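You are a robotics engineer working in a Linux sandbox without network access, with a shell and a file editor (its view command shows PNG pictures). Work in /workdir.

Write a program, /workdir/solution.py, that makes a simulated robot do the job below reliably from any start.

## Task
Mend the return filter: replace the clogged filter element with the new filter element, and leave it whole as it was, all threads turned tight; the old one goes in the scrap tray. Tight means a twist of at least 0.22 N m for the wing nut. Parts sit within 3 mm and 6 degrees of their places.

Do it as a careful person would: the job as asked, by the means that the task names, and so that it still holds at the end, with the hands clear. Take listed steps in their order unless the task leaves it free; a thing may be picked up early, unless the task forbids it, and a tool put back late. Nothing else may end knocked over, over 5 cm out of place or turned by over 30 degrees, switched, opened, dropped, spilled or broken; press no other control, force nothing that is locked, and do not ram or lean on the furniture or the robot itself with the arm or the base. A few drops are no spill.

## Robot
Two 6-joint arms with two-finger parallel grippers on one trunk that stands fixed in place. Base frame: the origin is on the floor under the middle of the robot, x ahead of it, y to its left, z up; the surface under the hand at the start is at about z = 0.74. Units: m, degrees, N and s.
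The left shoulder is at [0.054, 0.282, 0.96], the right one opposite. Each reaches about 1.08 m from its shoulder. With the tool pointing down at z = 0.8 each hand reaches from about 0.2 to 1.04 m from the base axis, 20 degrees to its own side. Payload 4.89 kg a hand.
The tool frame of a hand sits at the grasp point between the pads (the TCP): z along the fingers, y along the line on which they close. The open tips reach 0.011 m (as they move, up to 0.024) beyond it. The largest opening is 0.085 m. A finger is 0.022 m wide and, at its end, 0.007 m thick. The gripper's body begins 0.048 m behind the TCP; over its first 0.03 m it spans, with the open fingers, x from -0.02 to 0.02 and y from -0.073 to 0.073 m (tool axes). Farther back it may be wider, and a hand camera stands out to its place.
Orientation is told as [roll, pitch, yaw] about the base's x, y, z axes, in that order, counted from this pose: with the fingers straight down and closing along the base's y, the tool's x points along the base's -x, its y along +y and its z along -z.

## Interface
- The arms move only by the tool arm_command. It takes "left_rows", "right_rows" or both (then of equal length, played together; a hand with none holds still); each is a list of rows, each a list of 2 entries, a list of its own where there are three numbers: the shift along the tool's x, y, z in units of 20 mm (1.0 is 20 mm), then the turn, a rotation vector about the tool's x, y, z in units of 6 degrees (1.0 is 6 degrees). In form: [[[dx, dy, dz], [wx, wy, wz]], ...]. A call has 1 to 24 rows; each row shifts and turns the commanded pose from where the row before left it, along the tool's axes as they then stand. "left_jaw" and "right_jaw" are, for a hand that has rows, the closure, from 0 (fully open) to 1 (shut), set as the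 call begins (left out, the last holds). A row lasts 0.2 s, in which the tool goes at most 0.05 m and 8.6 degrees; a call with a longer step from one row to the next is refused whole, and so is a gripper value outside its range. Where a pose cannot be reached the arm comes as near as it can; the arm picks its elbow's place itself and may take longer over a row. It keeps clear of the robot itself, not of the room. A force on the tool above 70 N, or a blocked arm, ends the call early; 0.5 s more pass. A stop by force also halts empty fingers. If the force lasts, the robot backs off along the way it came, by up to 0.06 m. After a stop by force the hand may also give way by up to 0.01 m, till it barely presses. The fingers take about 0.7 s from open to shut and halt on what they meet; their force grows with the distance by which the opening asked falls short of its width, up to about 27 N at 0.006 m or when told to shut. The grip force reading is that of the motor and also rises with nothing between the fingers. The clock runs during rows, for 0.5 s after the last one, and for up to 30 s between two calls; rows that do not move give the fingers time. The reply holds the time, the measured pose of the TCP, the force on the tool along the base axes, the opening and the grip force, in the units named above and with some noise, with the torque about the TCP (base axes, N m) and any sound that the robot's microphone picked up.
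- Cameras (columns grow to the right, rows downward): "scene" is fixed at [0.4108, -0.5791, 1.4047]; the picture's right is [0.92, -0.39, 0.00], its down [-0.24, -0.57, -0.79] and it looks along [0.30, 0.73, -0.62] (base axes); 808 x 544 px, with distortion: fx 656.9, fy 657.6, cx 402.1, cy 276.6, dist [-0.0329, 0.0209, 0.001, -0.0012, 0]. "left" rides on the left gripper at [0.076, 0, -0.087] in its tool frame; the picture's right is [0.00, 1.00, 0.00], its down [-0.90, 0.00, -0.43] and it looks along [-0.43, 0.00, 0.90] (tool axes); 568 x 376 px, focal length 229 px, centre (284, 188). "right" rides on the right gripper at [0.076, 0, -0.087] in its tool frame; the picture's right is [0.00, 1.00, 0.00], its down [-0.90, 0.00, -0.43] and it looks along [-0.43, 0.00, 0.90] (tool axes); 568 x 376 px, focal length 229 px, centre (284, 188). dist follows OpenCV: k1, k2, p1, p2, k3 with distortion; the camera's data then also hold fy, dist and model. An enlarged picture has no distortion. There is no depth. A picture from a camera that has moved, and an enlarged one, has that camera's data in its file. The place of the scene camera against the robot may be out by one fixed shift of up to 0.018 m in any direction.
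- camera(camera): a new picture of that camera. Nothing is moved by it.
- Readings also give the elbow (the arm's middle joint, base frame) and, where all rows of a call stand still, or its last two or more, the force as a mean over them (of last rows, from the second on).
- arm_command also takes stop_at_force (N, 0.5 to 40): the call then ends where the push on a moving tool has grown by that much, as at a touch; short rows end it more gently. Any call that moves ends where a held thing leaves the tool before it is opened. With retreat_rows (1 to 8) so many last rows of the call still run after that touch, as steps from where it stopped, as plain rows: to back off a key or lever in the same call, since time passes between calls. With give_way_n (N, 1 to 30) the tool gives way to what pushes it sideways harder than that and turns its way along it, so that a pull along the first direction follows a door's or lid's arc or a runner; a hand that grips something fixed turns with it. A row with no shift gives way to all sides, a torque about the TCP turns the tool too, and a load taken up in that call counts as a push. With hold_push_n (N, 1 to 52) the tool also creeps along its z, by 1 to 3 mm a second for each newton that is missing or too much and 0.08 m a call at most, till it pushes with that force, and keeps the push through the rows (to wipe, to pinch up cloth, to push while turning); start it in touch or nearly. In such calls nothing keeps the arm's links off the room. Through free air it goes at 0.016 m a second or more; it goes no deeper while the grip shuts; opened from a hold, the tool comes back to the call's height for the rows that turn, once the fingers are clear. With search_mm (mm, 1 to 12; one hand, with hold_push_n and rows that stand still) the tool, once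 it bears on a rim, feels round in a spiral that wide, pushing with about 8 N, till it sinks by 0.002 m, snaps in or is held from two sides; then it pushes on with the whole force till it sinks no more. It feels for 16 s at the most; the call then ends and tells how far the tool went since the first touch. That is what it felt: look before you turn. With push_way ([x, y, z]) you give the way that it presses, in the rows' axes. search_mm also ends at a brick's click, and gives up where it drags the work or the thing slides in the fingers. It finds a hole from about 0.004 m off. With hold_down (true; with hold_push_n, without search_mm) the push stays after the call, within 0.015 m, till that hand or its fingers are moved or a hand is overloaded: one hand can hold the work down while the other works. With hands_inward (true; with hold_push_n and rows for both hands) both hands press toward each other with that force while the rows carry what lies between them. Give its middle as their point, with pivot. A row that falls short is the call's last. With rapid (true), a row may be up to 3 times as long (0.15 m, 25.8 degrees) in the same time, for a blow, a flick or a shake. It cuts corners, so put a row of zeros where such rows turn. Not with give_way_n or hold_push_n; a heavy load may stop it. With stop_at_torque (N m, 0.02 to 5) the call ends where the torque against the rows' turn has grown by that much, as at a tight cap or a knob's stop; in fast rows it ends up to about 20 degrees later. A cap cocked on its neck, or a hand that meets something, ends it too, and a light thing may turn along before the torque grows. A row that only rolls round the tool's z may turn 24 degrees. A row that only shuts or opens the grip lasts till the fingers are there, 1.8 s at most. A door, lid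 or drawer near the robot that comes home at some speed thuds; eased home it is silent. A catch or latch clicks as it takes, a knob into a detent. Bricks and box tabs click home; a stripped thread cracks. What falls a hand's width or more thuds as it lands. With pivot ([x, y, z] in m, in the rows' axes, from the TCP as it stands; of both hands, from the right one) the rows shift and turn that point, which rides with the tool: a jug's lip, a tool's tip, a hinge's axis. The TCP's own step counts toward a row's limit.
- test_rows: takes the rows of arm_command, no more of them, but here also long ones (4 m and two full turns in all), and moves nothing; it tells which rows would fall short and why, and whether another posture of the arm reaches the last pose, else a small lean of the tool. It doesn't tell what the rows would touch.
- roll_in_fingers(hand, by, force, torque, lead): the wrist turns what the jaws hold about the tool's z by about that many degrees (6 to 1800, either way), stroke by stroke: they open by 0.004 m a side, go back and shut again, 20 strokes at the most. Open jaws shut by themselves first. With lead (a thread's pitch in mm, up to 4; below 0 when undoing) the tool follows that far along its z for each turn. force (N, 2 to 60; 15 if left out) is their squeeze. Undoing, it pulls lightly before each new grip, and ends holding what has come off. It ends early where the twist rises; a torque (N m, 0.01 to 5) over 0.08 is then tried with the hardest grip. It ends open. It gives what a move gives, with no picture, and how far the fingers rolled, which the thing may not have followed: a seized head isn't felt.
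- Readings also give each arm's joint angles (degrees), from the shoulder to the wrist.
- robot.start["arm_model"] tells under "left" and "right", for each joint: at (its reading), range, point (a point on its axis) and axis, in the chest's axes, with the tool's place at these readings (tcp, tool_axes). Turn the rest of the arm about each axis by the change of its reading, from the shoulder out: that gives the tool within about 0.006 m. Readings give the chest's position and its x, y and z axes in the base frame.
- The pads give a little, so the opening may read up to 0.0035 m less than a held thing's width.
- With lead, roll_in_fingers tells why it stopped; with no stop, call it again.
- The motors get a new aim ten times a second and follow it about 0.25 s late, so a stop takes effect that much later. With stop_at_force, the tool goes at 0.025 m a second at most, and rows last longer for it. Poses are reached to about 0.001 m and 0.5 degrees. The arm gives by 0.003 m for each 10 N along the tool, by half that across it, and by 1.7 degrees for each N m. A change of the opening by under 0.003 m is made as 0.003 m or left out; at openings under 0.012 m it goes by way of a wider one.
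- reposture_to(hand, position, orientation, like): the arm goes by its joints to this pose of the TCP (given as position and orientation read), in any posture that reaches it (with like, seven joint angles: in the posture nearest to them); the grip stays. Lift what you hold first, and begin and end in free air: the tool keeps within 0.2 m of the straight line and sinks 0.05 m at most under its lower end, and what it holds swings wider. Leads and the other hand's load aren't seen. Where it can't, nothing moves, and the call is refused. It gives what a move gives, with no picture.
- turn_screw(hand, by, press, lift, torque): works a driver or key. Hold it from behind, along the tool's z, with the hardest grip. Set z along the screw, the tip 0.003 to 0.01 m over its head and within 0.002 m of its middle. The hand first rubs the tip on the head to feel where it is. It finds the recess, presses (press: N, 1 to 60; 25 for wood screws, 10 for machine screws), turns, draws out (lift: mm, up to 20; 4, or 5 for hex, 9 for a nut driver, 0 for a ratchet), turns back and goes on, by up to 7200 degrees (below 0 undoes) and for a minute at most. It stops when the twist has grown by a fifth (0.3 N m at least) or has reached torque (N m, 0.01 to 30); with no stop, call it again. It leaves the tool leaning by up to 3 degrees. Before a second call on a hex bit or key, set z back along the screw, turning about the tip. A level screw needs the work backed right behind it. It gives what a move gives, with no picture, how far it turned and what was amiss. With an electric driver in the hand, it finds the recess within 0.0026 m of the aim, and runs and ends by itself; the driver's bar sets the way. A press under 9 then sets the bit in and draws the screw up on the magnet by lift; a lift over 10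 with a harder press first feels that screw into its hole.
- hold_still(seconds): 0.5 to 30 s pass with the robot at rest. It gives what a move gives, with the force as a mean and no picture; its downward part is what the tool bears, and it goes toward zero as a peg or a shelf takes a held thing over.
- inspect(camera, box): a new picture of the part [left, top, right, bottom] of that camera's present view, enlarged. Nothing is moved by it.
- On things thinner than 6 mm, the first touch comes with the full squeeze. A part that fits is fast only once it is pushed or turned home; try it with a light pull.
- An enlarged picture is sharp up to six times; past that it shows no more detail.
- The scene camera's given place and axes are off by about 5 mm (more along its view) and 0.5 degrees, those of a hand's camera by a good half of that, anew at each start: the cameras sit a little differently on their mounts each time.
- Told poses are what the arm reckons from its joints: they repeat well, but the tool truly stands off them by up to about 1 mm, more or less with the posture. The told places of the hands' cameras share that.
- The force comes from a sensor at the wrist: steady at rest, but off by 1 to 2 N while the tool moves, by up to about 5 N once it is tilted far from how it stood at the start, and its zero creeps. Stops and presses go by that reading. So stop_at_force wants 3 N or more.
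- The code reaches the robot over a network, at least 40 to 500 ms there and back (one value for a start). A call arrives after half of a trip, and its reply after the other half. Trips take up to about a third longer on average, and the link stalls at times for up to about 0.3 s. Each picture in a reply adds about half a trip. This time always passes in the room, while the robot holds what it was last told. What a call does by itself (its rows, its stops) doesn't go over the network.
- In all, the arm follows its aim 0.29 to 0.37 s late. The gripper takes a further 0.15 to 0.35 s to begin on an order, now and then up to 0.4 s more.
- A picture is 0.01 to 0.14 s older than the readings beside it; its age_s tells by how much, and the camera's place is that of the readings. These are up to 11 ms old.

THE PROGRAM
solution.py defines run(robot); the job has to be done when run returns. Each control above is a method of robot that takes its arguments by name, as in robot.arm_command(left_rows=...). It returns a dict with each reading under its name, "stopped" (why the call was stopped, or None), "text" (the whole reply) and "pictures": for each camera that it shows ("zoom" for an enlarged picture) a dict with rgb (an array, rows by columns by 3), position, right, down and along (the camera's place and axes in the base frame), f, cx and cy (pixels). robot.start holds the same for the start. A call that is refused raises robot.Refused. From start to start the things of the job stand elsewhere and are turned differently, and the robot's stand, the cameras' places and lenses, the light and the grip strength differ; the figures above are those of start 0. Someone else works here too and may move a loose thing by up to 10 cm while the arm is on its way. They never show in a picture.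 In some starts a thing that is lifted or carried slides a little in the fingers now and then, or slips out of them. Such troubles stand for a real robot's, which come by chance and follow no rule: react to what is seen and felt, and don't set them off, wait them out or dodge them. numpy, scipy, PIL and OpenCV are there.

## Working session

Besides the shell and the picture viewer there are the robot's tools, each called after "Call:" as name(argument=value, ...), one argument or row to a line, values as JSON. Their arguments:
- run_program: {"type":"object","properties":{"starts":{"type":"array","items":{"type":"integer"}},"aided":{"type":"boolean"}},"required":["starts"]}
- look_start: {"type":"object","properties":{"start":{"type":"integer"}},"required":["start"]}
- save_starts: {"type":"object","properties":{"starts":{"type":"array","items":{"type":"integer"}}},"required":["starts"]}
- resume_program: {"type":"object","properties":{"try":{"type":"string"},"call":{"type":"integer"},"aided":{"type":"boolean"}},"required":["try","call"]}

Start 0 reads:
clock: 0.0
left_position: [0.5473, 0.263, 1.107]
left_orientation: [0.0, 0.0, 0.0]
left_ft_force: [0.0, 0.0, 0.0]
left_ft_torque: [0.0, 0.0, 0.0]
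left_opening: 0.0853
left_grasp_force: 0.0
left_joint angles: [2.6, 0.5, 0.0, 94.8, 95.2, 90.0, 2.7]
left_elbow: [0.0629, 0.4128, 1.385]
right_position: [0.5202, -0.2078, 1.1044]
right_orientation: [0.0, 0.1, 0.0]
right_ft_force: [0.0, 0.0, 0.0]
right_ft_torque: [0.0, 0.0, 0.0]
right_opening: 0.0853
right_grasp_force: 0.1
right_joint angles: [9.4, -0.1, 0.0, 95.8, 95.6, 90.0, 9.4]
right_elbow: [0.0579, -0.4129, 1.3848]
chest position: [-0.0001, -0.0, 0.96]
chest axes: [[1.0, -0.0002, 0.0], [0.0002, 1.0, 0.0], [0.0, 0.0, 1.0]]
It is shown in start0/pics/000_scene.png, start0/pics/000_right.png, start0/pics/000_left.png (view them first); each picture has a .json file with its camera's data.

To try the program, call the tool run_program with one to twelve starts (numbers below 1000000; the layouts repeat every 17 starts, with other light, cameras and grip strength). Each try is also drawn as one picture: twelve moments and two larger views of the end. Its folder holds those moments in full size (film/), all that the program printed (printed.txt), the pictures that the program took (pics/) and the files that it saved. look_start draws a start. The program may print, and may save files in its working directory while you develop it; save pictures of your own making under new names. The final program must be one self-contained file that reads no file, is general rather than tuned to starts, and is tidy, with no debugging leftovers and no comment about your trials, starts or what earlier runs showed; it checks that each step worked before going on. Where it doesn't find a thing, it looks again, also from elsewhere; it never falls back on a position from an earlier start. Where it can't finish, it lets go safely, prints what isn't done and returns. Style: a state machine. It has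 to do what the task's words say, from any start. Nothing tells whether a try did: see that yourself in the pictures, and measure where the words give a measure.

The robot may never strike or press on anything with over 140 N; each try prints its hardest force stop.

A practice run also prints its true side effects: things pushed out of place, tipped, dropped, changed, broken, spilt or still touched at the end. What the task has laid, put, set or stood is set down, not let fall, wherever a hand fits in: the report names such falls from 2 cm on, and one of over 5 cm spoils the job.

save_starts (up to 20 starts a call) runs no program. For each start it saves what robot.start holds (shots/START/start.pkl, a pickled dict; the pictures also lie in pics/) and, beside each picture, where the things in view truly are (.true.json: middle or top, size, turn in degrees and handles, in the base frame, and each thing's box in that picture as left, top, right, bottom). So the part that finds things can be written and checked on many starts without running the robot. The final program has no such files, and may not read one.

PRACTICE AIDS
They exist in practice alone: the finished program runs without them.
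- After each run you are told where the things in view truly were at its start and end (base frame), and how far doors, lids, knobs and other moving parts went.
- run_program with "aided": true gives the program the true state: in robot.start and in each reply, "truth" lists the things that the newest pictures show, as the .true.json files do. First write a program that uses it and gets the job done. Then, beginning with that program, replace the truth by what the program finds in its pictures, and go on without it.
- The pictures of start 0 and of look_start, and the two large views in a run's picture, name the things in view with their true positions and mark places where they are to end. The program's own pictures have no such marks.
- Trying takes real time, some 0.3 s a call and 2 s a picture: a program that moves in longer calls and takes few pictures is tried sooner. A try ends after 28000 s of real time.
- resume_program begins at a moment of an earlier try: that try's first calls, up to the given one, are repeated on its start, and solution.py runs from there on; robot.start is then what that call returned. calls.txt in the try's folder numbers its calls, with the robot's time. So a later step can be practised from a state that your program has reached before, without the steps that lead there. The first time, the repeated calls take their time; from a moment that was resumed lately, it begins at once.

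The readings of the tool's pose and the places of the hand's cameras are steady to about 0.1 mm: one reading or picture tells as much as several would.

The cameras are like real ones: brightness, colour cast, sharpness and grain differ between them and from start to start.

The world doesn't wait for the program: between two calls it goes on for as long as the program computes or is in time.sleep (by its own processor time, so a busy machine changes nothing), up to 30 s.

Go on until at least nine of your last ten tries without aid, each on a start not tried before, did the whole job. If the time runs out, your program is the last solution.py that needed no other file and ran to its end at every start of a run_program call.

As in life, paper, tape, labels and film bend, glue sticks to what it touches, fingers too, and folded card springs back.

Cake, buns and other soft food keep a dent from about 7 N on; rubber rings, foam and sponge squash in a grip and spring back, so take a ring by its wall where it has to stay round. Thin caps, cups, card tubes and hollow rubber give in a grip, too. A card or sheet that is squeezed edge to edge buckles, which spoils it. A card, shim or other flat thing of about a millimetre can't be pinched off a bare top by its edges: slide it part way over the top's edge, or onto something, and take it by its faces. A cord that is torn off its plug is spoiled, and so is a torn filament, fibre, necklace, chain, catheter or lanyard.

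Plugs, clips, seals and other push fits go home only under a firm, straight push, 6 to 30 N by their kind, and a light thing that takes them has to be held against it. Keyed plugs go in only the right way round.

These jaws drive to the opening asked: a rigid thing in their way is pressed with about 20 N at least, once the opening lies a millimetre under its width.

```bash
cd /workdir; ls -laR . | head -50; cat start0/pics/*.json; nproc; free -g; python3 -c "import cv2, scipy, numpy; print(cv2.__version__, scipy.__version__, numpy.__version__)"
```

```text
.:
total 16
drwxr-xr-x  4 agent agent 4096 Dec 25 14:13 .
drwxr-xr-x 22 root  root  4096 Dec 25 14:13 ..
drwxr-xr-x  2 agent agent 4096 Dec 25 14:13 pics
drwxr-xr-x  3 agent agent 4096 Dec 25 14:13 start0

./pics:
total 8
drwxr-xr-x 2 agent agent 4096 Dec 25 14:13 .
drwxr-xr-x 4 agent agent 4096 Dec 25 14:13 ..

./start0:
total 12
drwxr-xr-x 3 agent agent 4096 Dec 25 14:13 .
drwxr-xr-x 4 agent agent 4096 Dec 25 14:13 ..
drwxr-xr-x 2 agent agent 4096 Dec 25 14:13 pics

./start0/pics:
total 1244
drwxr-xr-x 2 agent agent   4096 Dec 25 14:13 .
drwxr-xr-x 3 agent agent   4096 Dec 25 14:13 ..
-rw-r--r-- 1 agent agent    196 Jan  1  1970 000_left.json
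-rw-r--r-- 1 agent agent 297766 Jan  1  1970 000_left.png
-rw-r--r-- 1 agent agent    198 Jan  1  1970 000_right.json
-rw-r--r-- 1 agent agent 287382 Jan  1  1970 000_right.png
-rw-r--r-- 1 agent agent    277 Jan  1  1970 000_scene.json
-rw-r--r-- 1 agent agent 659864 Jan  1  1970 000_scene.png
{"position": [0.4706, 0.2639, 1.1934], "right": [-0.0003, 1.0, -0.0012], "down": [0.9023, 0.0008, 0.4312], "along": [0.4312, -0.001, -0.9023], "f": 229.3, "cx": 284.0, "cy": 188.0, "age_s": 0.025}{"position": [0.4436, -0.2078, 1.1907], "right": [-0.0004, 1.0, -0.0008], "down": [0.9029, 0.0008, 0.4298], "along": [0.4298, -0.0006, -0.9029], "f": 229.3, "cx": 284.0, "cy": 188.0, "age_s": 0.042}{"position": [0.4108, -0.5791, 1.4047], "right": [0.9227, -0.3855, 0.0], "down": [-0.2372, -0.5679, -0.7882], "along": [0.3038, 0.7273, -0.6155], "f": 656.9, "cx": 402.1, "cy": 276.6, "fy": 657.6, "dist": [-0.0329, 0.0209, 0.001, -0.0012, 0], "model": "radial", "age_s": 0.042}2
               total        used        free      shared  buff/cache   available
Mem:               3           0           3           0           0           3
Swap:              0           0           0
4.12.0 1.16.1 2.3.5
```

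View /workdir/start0/pics/000_scene.png

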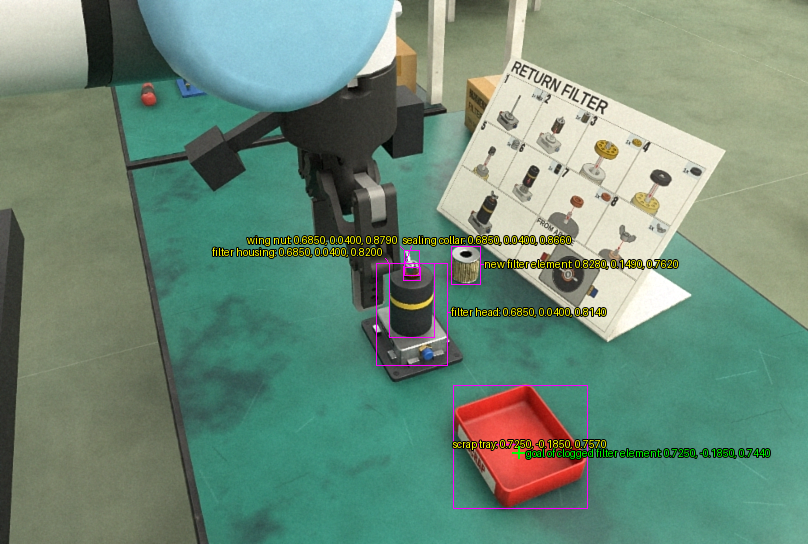

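View /workdir/start0/pics/000_right.png

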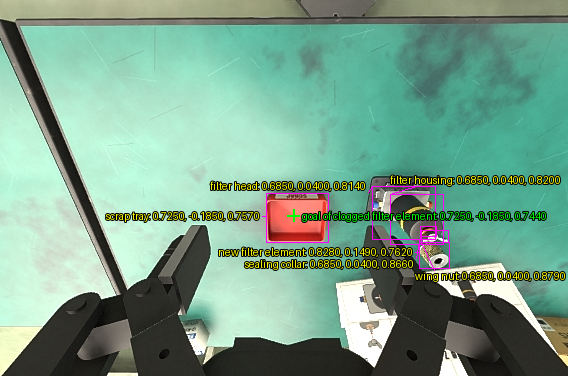

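View /workdir/start0/pics/000_left.png

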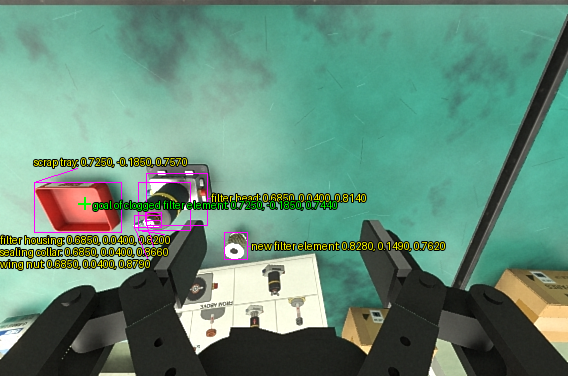

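Call:
save_starts(
  starts=[0,1,2,3,4,5,6,7,8,9,10,11,12,13,14,15,16],
)

```text
shots/0: start.pkl, pics/000_scene.true.json, pics/000_right.true.json, pics/000_left.true.json
shots/1: start.pkl, pics/000_scene.true.json, pics/000_right.true.json, pics/000_left.true.json
shots/2: start.pkl, pics/000_scene.true.json, pics/000_right.true.json, pics/000_left.true.json
shots/3: start.pkl, pics/000_scene.true.json, pics/000_right.true.json, pics/000_left.true.json
shots/4: start.pkl, pics/000_scene.true.json, pics/000_right.true.json, pics/000_left.true.json
shots/5: start.pkl, pics/000_scene.true.json, pics/000_right.true.json, pics/000_left.true.json
shots/6: start.pkl, pics/000_scene.true.json, pics/000_right.true.json, pics/000_left.true.json
shots/7: start.pkl, pics/000_scene.true.json, pics/000_right.true.json, pics/000_left.true.json
shots/8: start.pkl, pics/000_scene.true.json, pics/000_right.true.json, pics/000_left.true.json
shots/9: start.pkl, pics/000_scene.true.json, pics/000_right.true.json, pics/000_left.true.json
shots/10: start.pkl, pics/000_scene.true.json, pics/000_right.true.json, pics/000_left.true.json
shots/11: start.pkl, pics/000_scene.true.json, pics/000_right.true.json, pics/000_left.true.json
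shots/12: start.pkl, pics/000_scene.true.json, pics/000_right.true.json, pics/000_left.true.json
shots/13: start.pkl, pics/000_scene.true.json, pics/000_right.true.json, pics/000_left.true.json
shots/14: start.pkl, pics/000_scene.true.json, pics/000_right.true.json, pics/000_left.true.json
shots/15: start.pkl, pics/000_scene.true.json, pics/000_right.true.json, pics/000_left.true.json
shots/16: start.pkl, pics/000_scene.true.json, pics/000_right.true.json, pics/000_left.true.json
```

```bash
cd /workdir; cat > solution.py <<'EOF'
import numpy as np
from PIL import Image
def run(robot):
    s = robot.start
    print({k: (v if k not in ('pictures',) else list(v)) for k, v in s.items()})
    for i, box in enumerate([[430,50,730,345],[470,60,620,180],[570,110,730,230],[440,130,590,250],[530,180,690,330],[350,240,490,390],[385,240,440,295],[440,235,495,290]]):
        r = robot.inspect(camera='scene', box=box)
        print(r['text'])
        p = r['pictures']['zoom']
        print({k: (v if k!='rgb' else v.shape) for k, v in p.items()})
EOF
```

```text
(no output)
```

Call:
run_program(
  starts=[0],
  aided=true,
)

```text
start 0: the program ran to its end; ended at 2 s after 8 calls; force stops 0; side effects: none; picture: runs/002_start0/film.png
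truly, at the start (base frame, m): new filter element middle [0.828, 0.149, 0.762], turned 99.0 degrees; filter housing middle [0.685, 0.04, 0.82], turned -90.0 degrees; sealing collar middle [0.685, 0.04, 0.866], turned -90.0 degrees; wing nut middle [0.685, 0.04, 0.879], turned -90.0 degrees; filter scrap top [0.725, -0.185, 0.744], turned -90.0 degrees; scrap tray middle [0.725, -0.185, 0.757], turned -90.0 degrees; filter head middle [0.685, 0.04, 0.814], turned -90.0 degrees
truly, at the end (base frame, m): new filter element middle [0.828, 0.149, 0.762], turned 99.0 degrees; filter housing middle [0.685, 0.04, 0.82], turned -90.0 degrees; sealing collar middle [0.685, 0.04, 0.866], turned -90.0 degrees; wing nut middle [0.685, 0.04, 0.879], turned -90.0 degrees; filter scrap top [0.725, -0.185, 0.744], turned -90.0 degrees; scrap tray middle [0.725, -0.185, 0.757], turned -90.0 degrees; filter head middle [0.685, 0.04, 0.814], turned -90.0 degrees
0002, 1.0, 0.0001], [-0.0011, 0.0001, -1.0]]}}}
1.83 times; it has an f, cx and cy of its own
{'position': array([ 0.4108, -0.5791,  1.4047]), 'right': array([ 0.9227, -0.3855,  0.    ]), 'down': array([-0.2372, -0.5679, -0.7882]), 'along': array([ 0.3038,  0.7273, -0.6155]), 'f': 1201.8, 'cx': 74.7, 'cy': 419.2, 'age_s': 0.043, 'rgb': (545, 808, 3)}
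4.49 times; it has an f, cx and cy of its own
{'position': array([ 0.4108, -0.5791,  1.4047]), 'right': array([ 0.9227, -0.3855,  0.    ]), 'down': array([-0.2372, -0.5679, -0.7882]), 'along': array([ 0.3038,  0.7273, -0.6155]), 'f': 2946.9, 'cx': -241.7, 'cy': 978.7, 'age_s': 0.037, 'rgb': (545, 808, 3)}
4.48 times; it has an f, cx and cy of its own
{'position': array([ 0.4108, -0.5791,  1.4047]), 'right': array([ 0.9227, -0.3855,  0.    ]), 'down': array([-0.2372, -0.5679, -0.7882]), 'along': array([ 0.3038,  0.7273, -0.6155]), 'f': 2944.9, 'cx': -716.9, 'cy': 754.5, 'age_s': 0.031, 'rgb': (545, 808, 3)}
4.51 times; it has an f, cx and cy of its own
{'position': array([ 0.4108, -0.5791,  1.4047]), 'right': array([ 0.9227, -0.3855,  0.    ]), 'down': array([-0.2372, -0.5679, -0.7882]), 'along': array([ 0.3038,  0.7273, -0.6155]), 'f': 2965.0, 'cx': -108.2, 'cy': 664.8, 'age_s': 0.048, 'rgb': (545, 808, 3)}
3.61 times; it has an f, cx and cy of its own
{'position': array([ 0.4108, -0.5791,  1.4047]), 'right': array([ 0.9227, -0.3855,  0.    ]), 'down': array([-0.2372, -0.5679, -0.7882]), 'along': array([ 0.3038,  0.7273, -0.6155]), 'f': 2372.0, 'cx': -351.4, 'cy': 351.5, 'age_s': 0.022, 'rgb': (545, 808, 3)}
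3.63 times; it has an f, cx and cy of its own
{'position': array([ 0.4108, -0.5791,  1.4047]), 'right': array([ 0.9227, -0.3855,  0.    ]), 'down': array([-0.2372, -0.5679, -0.7882]), 'along': array([ 0.3038,  0.7273, -0.6155]), 'f': 2386.4, 'cx': 338.6, 'cy': 133.0, 'age_s': 0.039, 'rgb': (545, 808, 3)}
9.92 times; it has an f, cx and cy of its own
{'position': array([ 0.4108, -0.5791,  1.4047]), 'right': array([ 0.9227, -0.3855,  0.    ]), 'down': array([-0.2372, -0.5679, -0.7882]), 'along': array([ 0.3038,  0.7273, -0.6155]), 'f': 6519.5, 'cx': 300.9, 'cy': 362.8, 'age_s': 0.023, 'rgb': (545, 808, 3)}
9.91 times; it has an f, cx and cy of its own
{'position': array([ 0.4108, -0.5791,  1.4047]), 'right': array([ 0.9227, -0.3855,  0.    ]), 'down': array([-0.2372, -0.5679, -0.7882]), 'along': array([ 0.3038,  0.7273, -0.6155]), 'f': 6509.7, 'cx': -244.9, 'cy': 412.2, 'age_s': 0.051, 'rgb': (545, 808, 3)}
```

```bash
cd /workdir; ls -R runs | head -60; cat runs/002_start0/printed.txt | head -c 6000; echo; cat runs/002_start0/calls.txt; cat shots/0/pics/000_scene.true.json; ls shots/0/pics
```

```text
runs:
002_start0

runs/002_start0:
calls.txt
film
film.png
pics
printed.txt
solution.py

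runs/002_start0/film:
00_0s.png
01_0s.png
02_0s.png
03_0s.png
04_0s.png
05_0s.png
06_2s.png
07_2s.png
08_2s.png
09_2s.png
10_2s.png
11_2s.png

runs/002_start0/pics:
000_left.json
000_left.png
000_right.json
000_right.png
000_scene.json
000_scene.png
001_zoom.json
001_zoom.png
002_zoom.json
002_zoom.png
003_zoom.json
003_zoom.png
004_zoom.json
004_zoom.png
005_zoom.json
005_zoom.png
006_zoom.json
006_zoom.png
007_zoom.json
007_zoom.png
008_zoom.json
008_zoom.png
{'stopped': None, 'text': 'clock: 0.0\nleft_position: [0.5473, 0.263, 1.107]\nleft_orientation: [0.0, 0.0, 0.0]\nleft_ft_force: [0.0, 0.0, 0.0]\nleft_ft_torque: [0.0, 0.0, 0.0]\nleft_opening: 0.0853\nleft_grasp_force: 0.0\nleft_joint angles: [2.6, 0.5, 0.0, 94.8, 95.2, 90.0, 2.7]\nleft_elbow: [0.0629, 0.4128, 1.385]\nright_position: [0.5202, -0.2078, 1.1044]\nright_orientation: [0.0, 0.1, 0.0]\nright_ft_force: [0.0, 0.0, 0.0]\nright_ft_torque: [0.0, 0.0, 0.0]\nright_opening: 0.0853\nright_grasp_force: 0.1\nright_joint angles: [9.4, -0.1, 0.0, 95.8, 95.6, 90.0, 9.4]\nright_elbow: [0.0579, -0.4129, 1.3848]\nchest position: [-0.0001, -0.0, 0.96]\nchest axes: [[1.0, -0.0002, 0.0], [0.0002, 1.0, 0.0], [0.0, 0.0, 1.0]]', 'clock': 0.0, 'left_position': [0.5473, 0.263, 1.107], 'left_orientation': [0.0, 0.0, 0.0], 'left_ft_force': [0.0, 0.0, 0.0], 'left_ft_torque': [0.0, 0.0, 0.0], 'left_opening': 0.0853, 'left_grasp_force': 0.0, 'left_joint angles': [2.6, 0.5, 0.0, 94.8, 95.2, 90.0, 2.7], 'left_elbow': [0.0629, 0.4128, 1.385], 'right_position': [0.5202, -0.2078, 1.1044], 'right_orientation': [0.0, 0.1, 0.0], 'right_ft_force': [0.0, 0.0, 0.0], 'right_ft_torque': [0.0, 0.0, 0.0], 'right_opening': 0.0853, 'right_grasp_force': 0.1, 'right_joint angles': [9.4, -0.1, 0.0, 95.8, 95.6, 90.0, 9.4], 'right_elbow': [0.0579, -0.4129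, 1.3848], 'chest position': [-0.0001, -0.0, 0.96], 'chest axes': [[1.0, -0.0002, 0.0], [0.0002, 1.0, 0.0], [0.0, 0.0, 1.0]], 'truth': [{'name': 'new filter element', 'centre': [0.828, 0.149, 0.762], 'size': [0.045, 0.045, 0.044], 'yaw': 99.0, 'tilt': 0, 'foot_top_z': [0.74, 0.784]}, {'name': 'filter housing', 'centre': [0.685, 0.04, 0.82], 'size': [0.059, 0.059, 0.085], 'yaw': -90.0, 'tilt': 0, 'foot_top_z': [0.778, 0.863]}, {'name': 'sealing collar', 'centre': [0.685, 0.04, 0.866], 'size': [0.023, 0.023, 0.007], 'yaw': -90.0, 'tilt': 0, 'foot_top_z': [0.863, 0.87]}, {'name': 'wing nut', 'centre': [0.685, 0.04, 0.879], 'size': [0.042, 0.017, 0.019], 'yaw': -90.0, 'tilt': 0, 'foot_top_z': [0.87, 0.889]}, {'name': 'filter scrap', 'top': [0.725, -0.185, 0.744], 'size': [0.124, 0.104], 'yaw': -90.0}, {'name': 'scrap tray', 'centre': [0.725, -0.185, 0.757], 'size': [0.13, 0.11, 0.035], 'yaw': -90.0, 'tilt': 0, 'foot_top_z': [0.74, 0.775]}, {'name': 'filter head', 'centre': [0.685, 0.04, 0.814], 'size': [0.122, 0.072, 0.133], 'yaw': -90.0, 'tilt': 0, 'foot_top_z': [0.748, 0.881]}], 'pictures': ['scene', 'right', 'left'], 'arm_model': {'left': {'at': [2.64, 0.46, 0.0, 94.79, 95.25, 89.98, 2.66], 'range': [[-170.0, 170.0], [-95.0, 112.0], [0.0, 0.0], [2.0, 164.0], [-66.0, 273.0], [-170.0, 170.0], [-175.0, 175.0]], 'point': [[0.06, 0.42, 0.0], [0.0536, 0.2821, 0.0], [0.0536, 0.2821, 0.0], [0.0631, 0.4128, 0.425], [0.453, 0.3949, 0.3892], [0.4472, 0.268, 0.3892], [0.547, 0.2634, 0.2892]], 'axis': [[0.0, 0.0, -1.0], [0.0461, 0.9989, 0.0], [0.0, 0.0, 0.0], [0.0461, 0.9989, 0.0], [-0.0461, -0.9989, 0.0], [0.9989, -0.0461, 0.0001], [-0.0001, 0.0003, 1.0]], 'slides': [False, False, False, False, False, False, False], 'tcp': [0.5471, 0.2633, 0.1471], 'tool_axes': [[-1.0, -0.0003, -0.0001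], [-0.0003, 1.0, -0.0003], [0.0001, -0.0003, -1.0]]}, 'right': {'at': [9.43, -0.14, 0.0, 95.8, 95.6, 89.99, 9.41], 'range': [[-170.0, 170.0], [-95.0, 112.0], [0.0, 0.0], [2.0, 164.0], [-66.0, 273.0], [-170.0, 170.0], [-175.0, 175.0]], 'point': [[0.06, -0.42, 0.0], [0.0374, -0.2839, 0.0], [0.0374, -0.2839, 0.0], [0.0579, -0.4133, 0.425], [0.4427, -0.3494, 0.3863], [0.4219, -0.2241, 0.3863], [0.5204, -0.2077, 0.2862]], 'axis': [[0.0, 0.0, 1.0], [-0.1638, 0.9865, 0.0], [0.0, 0.0, 0.0], [-0.1638, 0.9865, 0.0], [0.1638, -0.9865, 0.0], [-0.9865, -0.1638, 0.001], [-0.0011, 0.0001, -1.0]], 'slides': [False, False, False, False, False, False, False], 'tcp': [0.5203, -0.2077, 0.1442], 'tool_axes': [[-1.0, -0.0002, 0.0011], [-0.0002, 1.0, 0.0001], [-0.0011, 0.0001, -1.0]]}}}
1.83 times; it has an f, cx and cy of its own
{'position': array([ 0.4108, -0.5791,  1.4047]), 'right': array([ 0.9227, -0.3855,  0.    ]), 'down': array([-0.2372, -0.5679, -0.7882]), 'along': array([ 0.3038,  0.7273, -0.6155]), 'f': 1201.8, 'cx': 74.7, 'cy': 419.2, 'age_s': 0.043, 'rgb': (545, 808, 3)}
4.49 times; it has an f, cx and cy of its own
{'position': array([ 0.4108, -0.5791,  1.4047]), 'right': array([ 0.9227, -0.3855,  0.    ]), 'down': array([-0.2372, -0.5679, -0.7882]), 'along': array([ 0.3038,  0.7273, -0.6155]), 'f': 2946.9, 'cx': -241.7, 'cy': 978.7, 'age_s': 0.037, 'rgb': (545, 808, 3)}
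4.48 times; it has an f, cx and cy of its own
{'position': array([ 0.4108, -0.5791,  1.4047]), 'right': array([ 0.9227, -0.3855,  0.    ]), 'down': array([-0.2372, -0.5679, -0.7882]), 'along': array([ 0.3038,  0.7273, -0.6155]), 'f': 2944.9, 'cx': -716.9, 'cy': 754.5, 'age_s': 0.031, 'rgb': (545, 808, 3)}
4.51 times; it has an f, cx and cy of its own
{'position': array([ 0.4108, -0.5791,  1.4047]), 'right': array([ 0.9227, -0.3855,  0.    ]), 'down': array([-0.2372, -0.5679, -0.7882]), 'along': array([ 0.3038,  0.7273, -0.6155]), 'f': 2965.0, 'cx': -108.2, 'cy': 664.8, 'age_s': 0.048, 'rgb': (545, 808, 3)}
3.61 times; it has an f, cx and cy of its own
{'position': array([ 0.4108, -0.5791,  1.4047]), 'right': array([ 0.9227, -0.3855,  0.    ]), 'down': array([-0.2372, -0.5679, -0.7882]), 'along': array([ 0.3038,  0.7273, -0.6155]), 'f': 2372.0, 'cx': -351.4, 'cy': 351.5, 'age_s': 0.022, 'rgb': (545, 808, 3)}
3.63 times; it has an f, cx and cy of its own
{'position': array([ 0.4108, -0.5791,  1.4047]), 'right': array([ 0.9227, -0.3855,  0.    ]), 'down': array([-0.2372, -0.5679, -0.7882]), 'along': array([ 0.3038,  0.7273, -0.6155]), 'f': 2386.4, 'cx': 338.6, 'cy': 133.0, 'age_s': 0.039, 'rgb': (545, 808, 3)}
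9.92 times; it has an f, cx and cy of its own
{'position': array([ 0.4108, -0.5791,  1.4047]), 'right': array([ 0.9227, -0.3855,  0.    ]), 'down': array([-0.2372, -0.5679, -0.7882]), 'along': array([ 0.3038,  0.7273, -0.6155]), 'f': 6519.5, 'cx': 
1 0.1 s inspect
2 0.4 s inspect
3 0.6 s inspect
4 0.9 s inspect
5 1.1 s inspect
6 1.4 s inspect
7 1.6 s inspect
8 1.9 s inspect
{"time_s": 0.0, "things": [{"name": "new filter element", "centre": [0.828, 0.149, 0.762], "size": [0.045, 0.045, 0.044], "yaw": 99.0, "tilt": 0, "foot_top_z": [0.74, 0.784], "box": [451, 246, 480, 284]}, {"name": "filter housing", "centre": [0.685, 0.04, 0.82], "size": [0.059, 0.059, 0.085], "yaw": -90.0, "tilt": 0, "foot_top_z": [0.778, 0.863], "box": [389, 263, 434, 337]}, {"name": "sealing collar", "centre": [0.685, 0.04, 0.866], "size": [0.023, 0.023, 0.007], "yaw": -90.0, "tilt": 0, "foot_top_z": [0.863, 0.87], "box": [403, 267, 420, 280]}, {"name": "wing nut", "centre": [0.685, 0.04, 0.879], "size": [0.042, 0.017, 0.019], "yaw": -90.0, "tilt": 0, "foot_top_z": [0.87, 0.889], "box": [404, 250, 419, 275]}, {"name": "filter scrap", "top": [0.725, -0.185, 0.744], "size": [0.124, 0.104], "yaw": -90.0}, {"name": "scrap tray", "centre": [0.725, -0.185, 0.757], "size": [0.13, 0.11, 0.035], "yaw": -90.0, "tilt": 0, "foot_top_z": [0.74, 0.775], "box": [453, 385, 587, 508]}, {"name": "filter head", "centre": [0.685, 0.04, 0.814], "size": [0.122, 0.072, 0.133], "yaw": -90.0, "tilt": 0, "foot_top_z": [0.748, 0.881], "box": [376, 263, 447, 365]}]}000_left.json
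000_left.png
000_left.true.json
000_right.json
000_right.png
000_right.true.json
000_scene.json
000_scene.png
000_scene.true.json
```

View /workdir/runs/002_start0/pics/001_zoom.png

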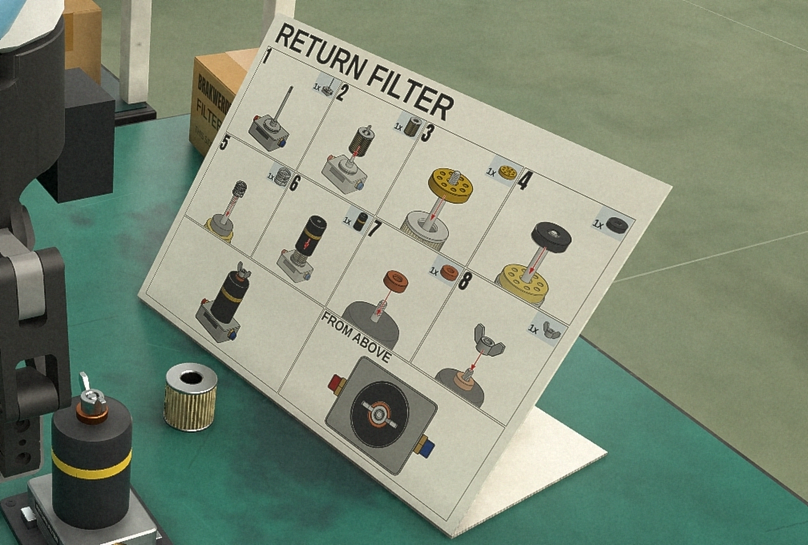

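View /workdir/runs/002_start0/pics/002_zoom.png

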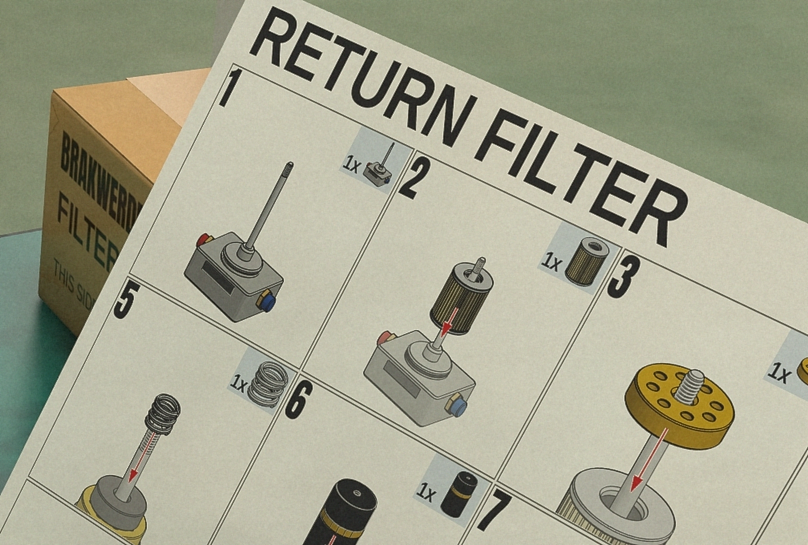

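View /workdir/runs/002_start0/pics/003_zoom.png

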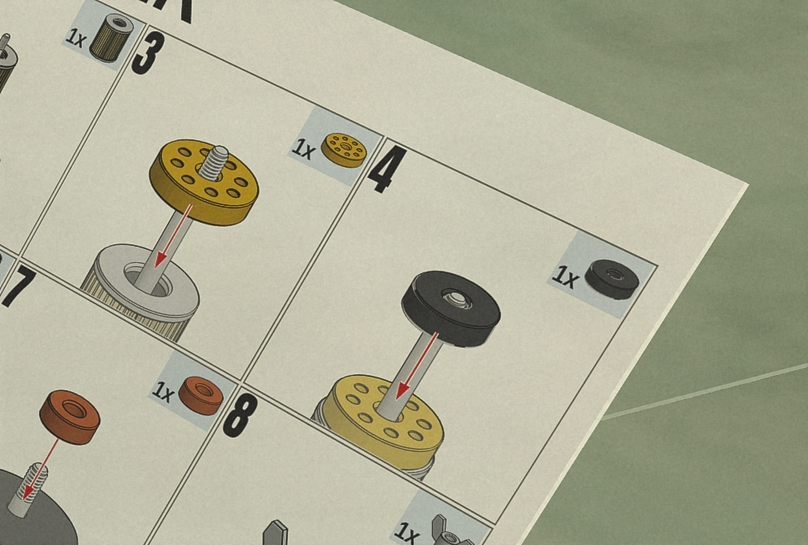

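View /workdir/runs/002_start0/pics/004_zoom.png

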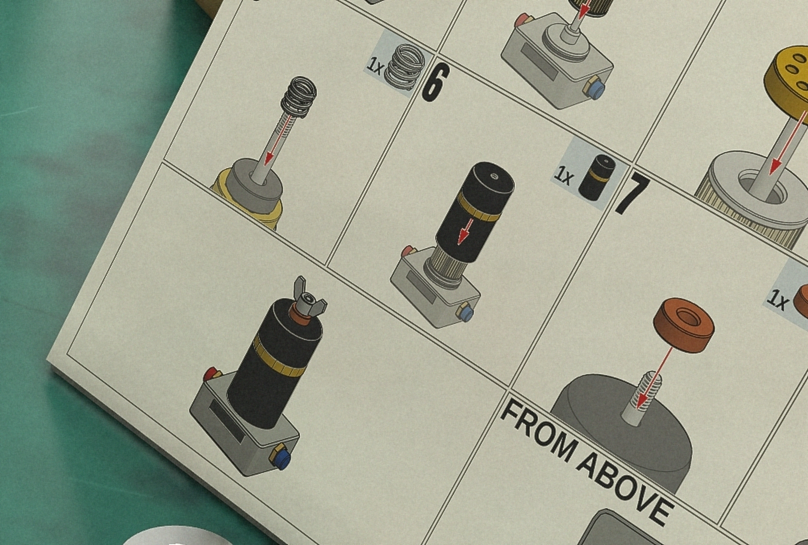

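View /workdir/runs/002_start0/pics/005_zoom.png

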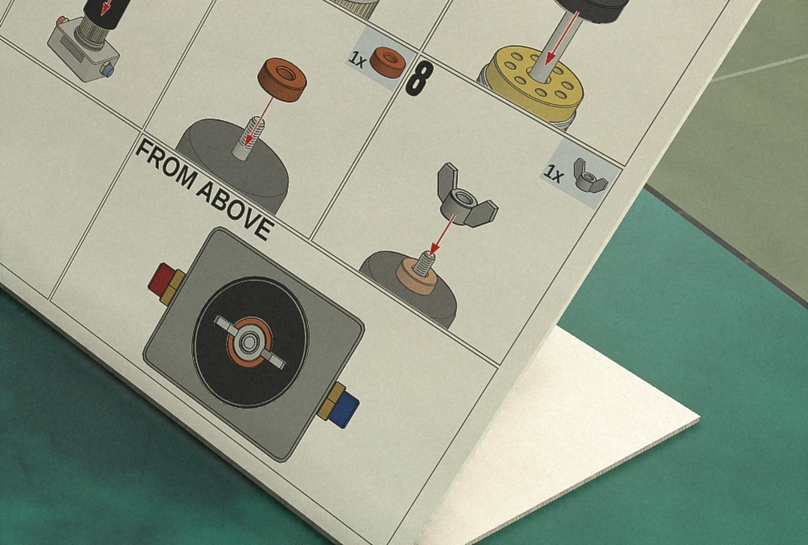

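View /workdir/runs/002_start0/pics/006_zoom.png

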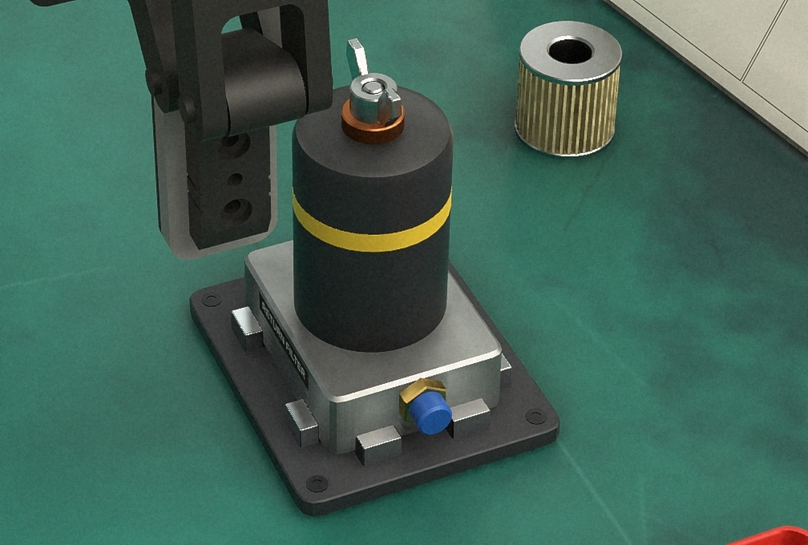

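```bash
cd /workdir; cat > /tmp/tab.py <<'EOF'
import json, pickle, numpy as np
from PIL import Image, ImageDraw
for s in range(17):
    st = pickle.load(open(f'shots/{s}/start.pkl','rb'))
    things = {}
    for c in ['scene','left','right']:
        for t in json.load(open(f'shots/{s}/pics/000_{c}.true.json'))['things']:
            things[t['name']] = t
    print('==', s, st['left_position'], st['left_orientation'], st['right_position'], st['right_orientation'], st['chest position'], st['pictures']['scene']['position'], st['pictures']['scene']['along'], st['pictures']['left']['f'], st['pictures']['left']['rgb'].shape)
    for n,t in things.items():
        print('   ', n, t.get('centre', t.get('top')), t['size'], t['yaw'], t.get('foot_top_z'))
for k in range(3):
    W = Image.new('RGB', (808*2, 544*3))
    for i in range(6):
        s = k*6+i
        if s>16: break
        im = Image.fromarray(pickle.load(open(f'shots/{s}/start.pkl','rb'))['pictures']['scene']['rgb'])
        ImageDraw.Draw(im).text((5,5), str(s), fill=(255,0,0))
        W.paste(im, ((i%2)*808, (i//2)*544))
    W.save(f'/tmp/m{k}.png')
EOF
python3 /tmp/tab.py
```

```text
== 0 [0.5473, 0.263, 1.107] [0.0, 0.0, 0.0] [0.5202, -0.2078, 1.1044] [0.0, 0.1, 0.0] [-0.0001, -0.0, 0.96] [ 0.4108 -0.5791  1.4047] [ 0.3038  0.7273 -0.6155] 229.3 (376, 568, 3)
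    new filter element [0.828, 0.149, 0.762] [0.045, 0.045, 0.044] 99.0 [0.74, 0.784]
    filter housing [0.685, 0.04, 0.82] [0.059, 0.059, 0.085] -90.0 [0.778, 0.863]
    sealing collar [0.685, 0.04, 0.866] [0.023, 0.023, 0.007] -90.0 [0.863, 0.87]
    wing nut [0.685, 0.04, 0.879] [0.042, 0.017, 0.019] -90.0 [0.87, 0.889]
    filter scrap [0.725, -0.185, 0.744] [0.124, 0.104] -90.0 None
    scrap tray [0.725, -0.185, 0.757] [0.13, 0.11, 0.035] -90.0 [0.74, 0.775]
    filter head [0.685, 0.04, 0.814] [0.122, 0.072, 0.133] -90.0 [0.748, 0.881]
== 1 [0.6635, 0.4201, 1.0489] [0.0, 0.0, 0.1] [0.5718, -0.2152, 1.1033] [0.0, 0.0, -0.1] [0.0, -0.0001, 0.9599] [ 0.4515 -0.5335  1.3923] [ 0.4543  0.6491 -0.6102] 229.3 (376, 568, 3)
    new filter element [0.707, 0.223, 0.762] [0.045, 0.045, 0.044] -97.0 [0.74, 0.784]
    filter housing [0.835, 0.09, 0.82] [0.059, 0.059, 0.085] -90.0 [0.778, 0.863]
    sealing collar [0.835, 0.09, 0.866] [0.023, 0.023, 0.007] -90.0 [0.863, 0.87]
    wing nut [0.835, 0.09, 0.879] [0.042, 0.017, 0.019] -90.0 [0.87, 0.889]
    filter scrap [0.875, -0.135, 0.744] [0.124, 0.104] -90.0 None
== 2 [0.5991, 0.2445, 1.1366] [0.0, 0.0, 0.0] [0.5878, -0.24, 1.135] [0.0, 0.0, -0.1] [0.0, -0.0, 0.9599] [ 0.4784 -0.928   1.5622] [ 0.2849  0.7821 -0.5542] 229.3 (376, 568, 3)
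    new filter element [0.833, 0.162, 0.762] [0.045, 0.045, 0.044] -88.0 [0.74, 0.784]
    filter housing [0.835, 0.04, 0.82] [0.059, 0.059, 0.085] -90.0 [0.778, 0.863]
    sealing collar [0.835, 0.04, 0.866] [0.023, 0.023, 0.007] -90.0 [0.863, 0.87]
    wing nut [0.835, 0.04, 0.879] [0.042, 0.017, 0.019] -90.0 [0.87, 0.889]
    filter scrap [0.875, -0.185, 0.744] [0.124, 0.104] -90.0 None
== 3 [0.5185, 0.3242, 1.068] [0.0, 0.0, 0.0] [0.5223, -0.2042, 1.1416] [0.0, 0.0, 0.0] [-0.0, -0.0001, 0.96] [0.4259 0.5101 1.5726] [ 0.3858 -0.5221 -0.7606] 229.3 (376, 568, 3)
    new filter element [0.802, 0.306, 0.762] [0.045, 0.045, 0.044] -41.0 [0.74, 0.784]
    filter housing [0.835, 0.09, 0.82] [0.059, 0.059, 0.085] -90.0 [0.778, 0.863]
    sealing collar [0.835, 0.09, 0.866] [0.023, 0.023, 0.007] -90.0 [0.863, 0.87]
    wing nut [0.835, 0.09, 0.879] [0.042, 0.017, 0.019] -90.0 [0.87, 0.889]
    filter scrap [0.875, -0.135, 0.744] [0.124, 0.104] -90.0 None
== 4 [0.5067, 0.2393, 1.1465] [0.0, 0.0, 0.0] [0.5296, -0.1827, 1.1247] [0.1, -0.1, -0.1] [0.0, -0.0001, 0.9599] [ 0.4618 -0.5102  1.4406] [ 0.4934  0.6184 -0.6117] 229.3 (376, 568, 3)
    new filter element [0.927, 0.269, 0.762] [0.045, 0.045, 0.044] -126.0 [0.74, 0.784]
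    filter housing [0.835, 0.09, 0.82] [0.059, 0.059, 0.085] -90.0 [0.778, 0.863]
    sealing collar [0.835, 0.09, 0.866] [0.023, 0.023, 0.007] -90.0 [0.863, 0.87]
    wing nut [0.835, 0.09, 0.879] [0.042, 0.017, 0.019] -90.0 [0.87, 0.889]
    filter scrap [0.875, -0.135, 0.744] [0.124, 0.104] -90.0 None
== 5 [0.5291, 0.1848, 1.0746] [0.0, 0.0, 0.0] [0.5776, -0.2254, 1.119] [0.0, 0.0, 0.0] [0.0, -0.0001, 0.9599] [ 0.4016 -0.6937  1.3367] [ 0.3626  0.7655 -0.5315] 229.3 (376, 568, 3)
    new filter element [0.646, 0.044, 0.762] [0.045, 0.045, 0.044] 147.0 [0.74, 0.784]
    filter housing [0.735, -0.01, 0.82] [0.059, 0.059, 0.085] -90.0 [0.778, 0.863]
    sealing collar [0.735, -0.01, 0.866] [0.023, 0.023, 0.007] -90.0 [0.863, 0.87]
    wing nut [0.735, -0.01, 0.879] [0.042, 0.017, 0.019] -90.0 [0.87, 0.889]
    filter scrap [0.775, -0.235, 0.744] [0.124, 0.104] -90.0 None
    scrap tray [0.775, -0.235, 0.757] [0.13, 0.11, 0.035] -90.0 [0.74, 0.775]
    filter head [0.735, -0.01, 0.814] [0.122, 0.072, 0.133] -90.0 [0.748, 0.881]
== 6 [0.5939, 0.4139, 1.102] [0.0, 0.0, 0.0] [0.5304, -0.181, 1.0861] [0.1, 0.0, 0.0] [0.0002, 0.0001, 0.9601] [0.4042 0.0531 1.7271] [ 0.285   0.1044 -0.9528] 229.3 (376, 568, 3)
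    new filter element [0.67, 0.345, 0.762] [0.045, 0.045, 0.044] 1.0 [0.74, 0.784]
    filter housing [0.685, 0.09, 0.82] [0.059, 0.059, 0.085] -90.0 [0.778, 0.863]
    sealing collar [0.685, 0.09, 0.866] [0.023, 0.023, 0.007] -90.0 [0.863, 0.87]
    wing nut [0.685, 0.09, 0.879] [0.042, 0.017, 0.019] -90.0 [0.87, 0.889]
    filter scrap [0.725, -0.135, 0.744] [0.124, 0.104] -90.0 None
    scrap tray [0.725, -0.135, 0.757] [0.13, 0.11, 0.035] -90.0 [0.74, 0.775]
    filter head [0.685, 0.09, 0.814] [0.122, 0.072, 0.133] -90.0 [0.748, 0.881]
== 7 [0.5538, 0.3106, 1.1183] [0.0, 0.0, 0.0] [0.5467, -0.1217, 1.1306] [0.0, 0.0, 0.0] [-0.0, -0.0, 0.9601] [ 0.6348 -0.3935  1.5758] [ 0.246   0.5523 -0.7965] 229.3 (376, 568, 3)
    new filter element [0.864, 0.283, 0.762] [0.045, 0.045, 0.044] 127.0 [0.74, 0.784]
    filter housing [0.785, 0.14, 0.82] [0.059, 0.059, 0.085] -90.0 [0.778, 0.863]
    sealing collar [0.785, 0.14, 0.866] [0.023, 0.023, 0.007] -90.0 [0.863, 0.87]
    wing nut [0.785, 0.14, 0.879] [0.042, 0.017, 0.019] -90.0 [0.87, 0.889]
    filter scrap [0.825, -0.085, 0.744] [0.124, 0.104] -90.0 None
== 8 [0.6192, 0.337, 1.07] [0.0, -0.1, 0.0] [0.5365, -0.1622, 1.0509] [0.0, 0.0, 0.0] [0.0002, 0.0, 0.9601] [ 0.5049 -0.4041  1.5914] [ 0.4278  0.4414 -0.7888] 229.3 (376, 568, 3)
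    new filter element [0.868, 0.234, 0.762] [0.045, 0.045, 0.044] 154.0 [0.74, 0.784]
    filter housing [0.835, 0.04, 0.82] [0.059, 0.059, 0.085] -90.0 [0.778, 0.863]
    sealing collar [0.835, 0.04, 0.866] [0.023, 0.023, 0.007] -90.0 [0.863, 0.87]
    wing nut [0.835, 0.04, 0.879] [0.042, 0.017, 0.019] -90.0 [0.87, 0.889]
    filter scrap [0.875, -0.185, 0.744] [0.124, 0.104] -90.0 None
== 9 [0.5127, 0.2259, 1.1468] [0.0, 0.0, -0.1] [0.6399, -0.3429, 1.0745] [0.0, 0.0, 0.0] [0.0, 0.0002, 0.9601] [0.4657 0.2275 1.7049] [ 0.3345 -0.2849 -0.8983] 229.3 (376, 568, 3)
    new filter element [0.787, 0.287, 0.762] [0.045, 0.045, 0.044] -25.0 [0.74, 0.784]
    filter housing [0.785, -0.01, 0.82] [0.059, 0.059, 0.085] -90.0 [0.778, 0.863]
    sealing collar [0.785, -0.01, 0.866] [0.023, 0.023, 0.007] -90.0 [0.863, 0.87]
    wing nut [0.785, -0.01, 0.879] [0.042, 0.017, 0.019] -90.0 [0.87, 0.889]
    filter scrap [0.825, -0.235, 0.744] [0.124, 0.104] -90.0 None
    scrap tray [0.825, -0.235, 0.757] [0.13, 0.11, 0.035] -90.0 [0.74, 0.775]
== 10 [0.5343, 0.1673, 1.0812] [-0.1, 0.0, 0.0] [0.5748, -0.2514, 1.1368] [0.0, -0.1, -0.1] [-0.0002, -0.0001, 0.96] [0.3977 0.5383 1.8945] [ 0.2949 -0.4901 -0.8203] 229.3 (376, 568, 3)
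    new filter element [0.803, 0.201, 0.762] [0.045, 0.045, 0.044] -127.0 [0.74, 0.784]
    filter housing [0.735, -0.06, 0.82] [0.059, 0.059, 0.085] -90.0 [0.778, 0.863]
    sealing collar [0.735, -0.06, 0.866] [0.023, 0.023, 0.007] -90.0 [0.863, 0.87]
    wing nut [0.735, -0.06, 0.879] [0.042, 0.017, 0.019] -90.0 [0.87, 0.889]
    filter scrap [0.775, -0.285, 0.744] [0.124, 0.104] -90.0 None
    scrap tray [0.775, -0.285, 0.757] [0.13, 0.11, 0.035] -90.0 [0.74, 0.775]
    filter head [0.735, -0.06, 0.814] [0.122, 0.072, 0.133] -90.0 [0.748, 0.881]
== 11 [0.492, 0.2683, 1.1189] [-0.1, 0.0, 0.0] [0.5397, -0.1506, 1.0555] [0.0, 0.0, 0.0] [0.0, -0.0, 0.9599] [ 0.6037 -0.5406  1.4074] [ 0.2619  0.7572 -0.5984] 229.3 (376, 568, 3)
    new filter element [0.916, 0.309, 0.762] [0.045, 0.045, 0.044] -144.0 [0.74, 0.784]
    filter housing [0.835, 0.14, 0.82] [0.059, 0.059, 0.085] -90.0 [0.778, 0.863]
    sealing collar [0.835, 0.14, 0.866] [0.023, 0.023, 0.007] -90.0 [0.863, 0.87]
    wing nut [0.835, 0.14, 0.879] [0.042, 0.017, 0.019] -90.0 [0.87, 0.889]
    filter scrap [0.875, -0.085, 0.744] [0.124, 0.104] -90.0 None
== 12 [0.5257, 0.1948, 1.1282] [0.0, 0.0, 0.0] [0.5874, -0.2479, 1.1119] [0.0, 0.0, -0.1] [0.0001, 0.0, 0.96] [0.3524 0.7268 1.726 ] [ 0.4234 -0.5771 -0.6984] 229.3 (376, 568, 3)
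    new filter element [0.834, 0.232, 0.762] [0.045, 0.045, 0.044] 61.0 [0.74, 0.784]
    filter housing [0.785, 0.04, 0.82] [0.059, 0.059, 0.085] -90.0 [0.778, 0.863]
    sealing collar [0.785, 0.04, 0.866] [0.023, 0.023, 0.007] -90.0 [0.863, 0.87]
    wing nut [0.785, 0.04, 0.879] [0.042, 0.017, 0.019] -90.0 [0.87, 0.889]
    filter scrap [0.825, -0.185, 0.744] [0.124, 0.104] -90.0 None
    scrap tray [0.825, -0.185, 0.757] [0.13, 0.11, 0.035] -90.0 [0.74, 0.775]
== 13 [0.5418, 0.3888, 1.1151] [0.0, 0.0, 0.0] [0.5268, -0.1899, 1.0906] [0.0, 0.1, 0.0] [0.0002, 0.0, 0.9599] [0.4651 0.7467 1.4776] [ 0.3633 -0.7052 -0.6089] 229.3 (376, 568, 3)
    new filter element [0.678, 0.148, 0.762] [0.045, 0.045, 0.044] 86.0 [0.74, 0.784]
    filter housing [0.785, 0.14, 0.82] [0.059, 0.059, 0.085] -90.0 [0.778, 0.863]
    sealing collar [0.785, 0.14, 0.866] [0.023, 0.023, 0.007] -90.0 [0.863, 0.87]
    wing nut [0.785, 0.14, 0.879] [0.042, 0.017, 0.019] -90.0 [0.87, 0.889]
    filter scrap [0.825, -0.085, 0.744] [0.124, 0.104] -90.0 None
== 14 [0.6744, 0.3401, 1.0725] [0.0, 0.0, 0.0] [0.5296, -0.1846, 1.0956] [-0.1, 0.1, 0.0] [-0.0, 0.0001, 0.9599] [ 0.613  -0.5673  1.4421] [ 0.2043  0.7377 -0.6435] 229.3 (376, 568, 3)
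    new filter element [0.776, 0.222, 0.762] [0.045, 0.045, 0.044] 66.0 [0.74, 0.784]
    filter housing [0.835, 0.09, 0.82] [0.059, 0.059, 0.085] -90.0 [0.778, 0.863]
    sealing collar [0.835, 0.09, 0.866] [0.023, 0.023, 0.007] -90.0 [0.863, 0.87]
    wing nut [0.835, 0.09, 0.879] [0.042, 0.017, 0.019] -90.0 [0.87, 0.889]
    filter scrap [0.875, -0.135, 0.744] [0.124, 0.104] -90.0 None
    filter head [0.835, 0.09, 0.814] [0.122, 0.072, 0.133] -90.0 [0.748, 0.881]
== 15 [0.6774, 0.4279, 1.0474] [-0.1, 0.0, 0.0] [0.5383, -0.156, 1.0693] [0.0, 0.0, 0.0] [0.0002, -0.0, 0.96] [ 0.4182 -0.233   1.654 ] [ 0.4474  0.388  -0.8058] 229.3 (376, 568, 3)
    new filter element [0.869, 0.311, 0.762] [0.045, 0.045, 0.044] 1.0 [0.74, 0.784]
    filter housing [0.885, 0.09, 0.82] [0.059, 0.059, 0.085] -90.0 [0.778, 0.863]
    sealing collar [0.885, 0.09, 0.866] [0.023, 0.023, 0.007] -90.0 [0.863, 0.87]
    wing nut [0.885, 0.09, 0.879] [0.042, 0.017, 0.019] -90.0 [0.87, 0.889]
    filter scrap [0.925, -0.135, 0.744] [0.124, 0.104] -90.0 None
== 16 [0.5485, 0.1181, 1.0409] [0.0, -0.1, 0.0] [0.5556, -0.3747, 1.0591] [-0.2, 0.0, 0.0] [0.0, -0.0001, 0.96] [ 0.5202 -0.8919  1.7446] [ 0.2991  0.6387 -0.709 ] 229.3 (376, 568, 3)
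    new filter element [0.732, 0.038, 0.762] [0.045, 0.045, 0.044] -16.0 [0.74, 0.784]
    filter housing [0.835, -0.06, 0.82] [0.059, 0.059, 0.085] -90.0 [0.778, 0.863]
    sealing collar [0.835, -0.06, 0.866] [0.023, 0.023, 0.007] -90.0 [0.863, 0.87]
    wing nut [0.835, -0.06, 0.879] [0.042, 0.017, 0.019] -90.0 [0.87, 0.889]
    filter scrap [0.875, -0.285, 0.744] [0.124, 0.104] -90.0 None
    filter head [0.835, -0.06, 0.814] [0.122, 0.072, 0.133] -90.0 [0.748, 0.881]
```

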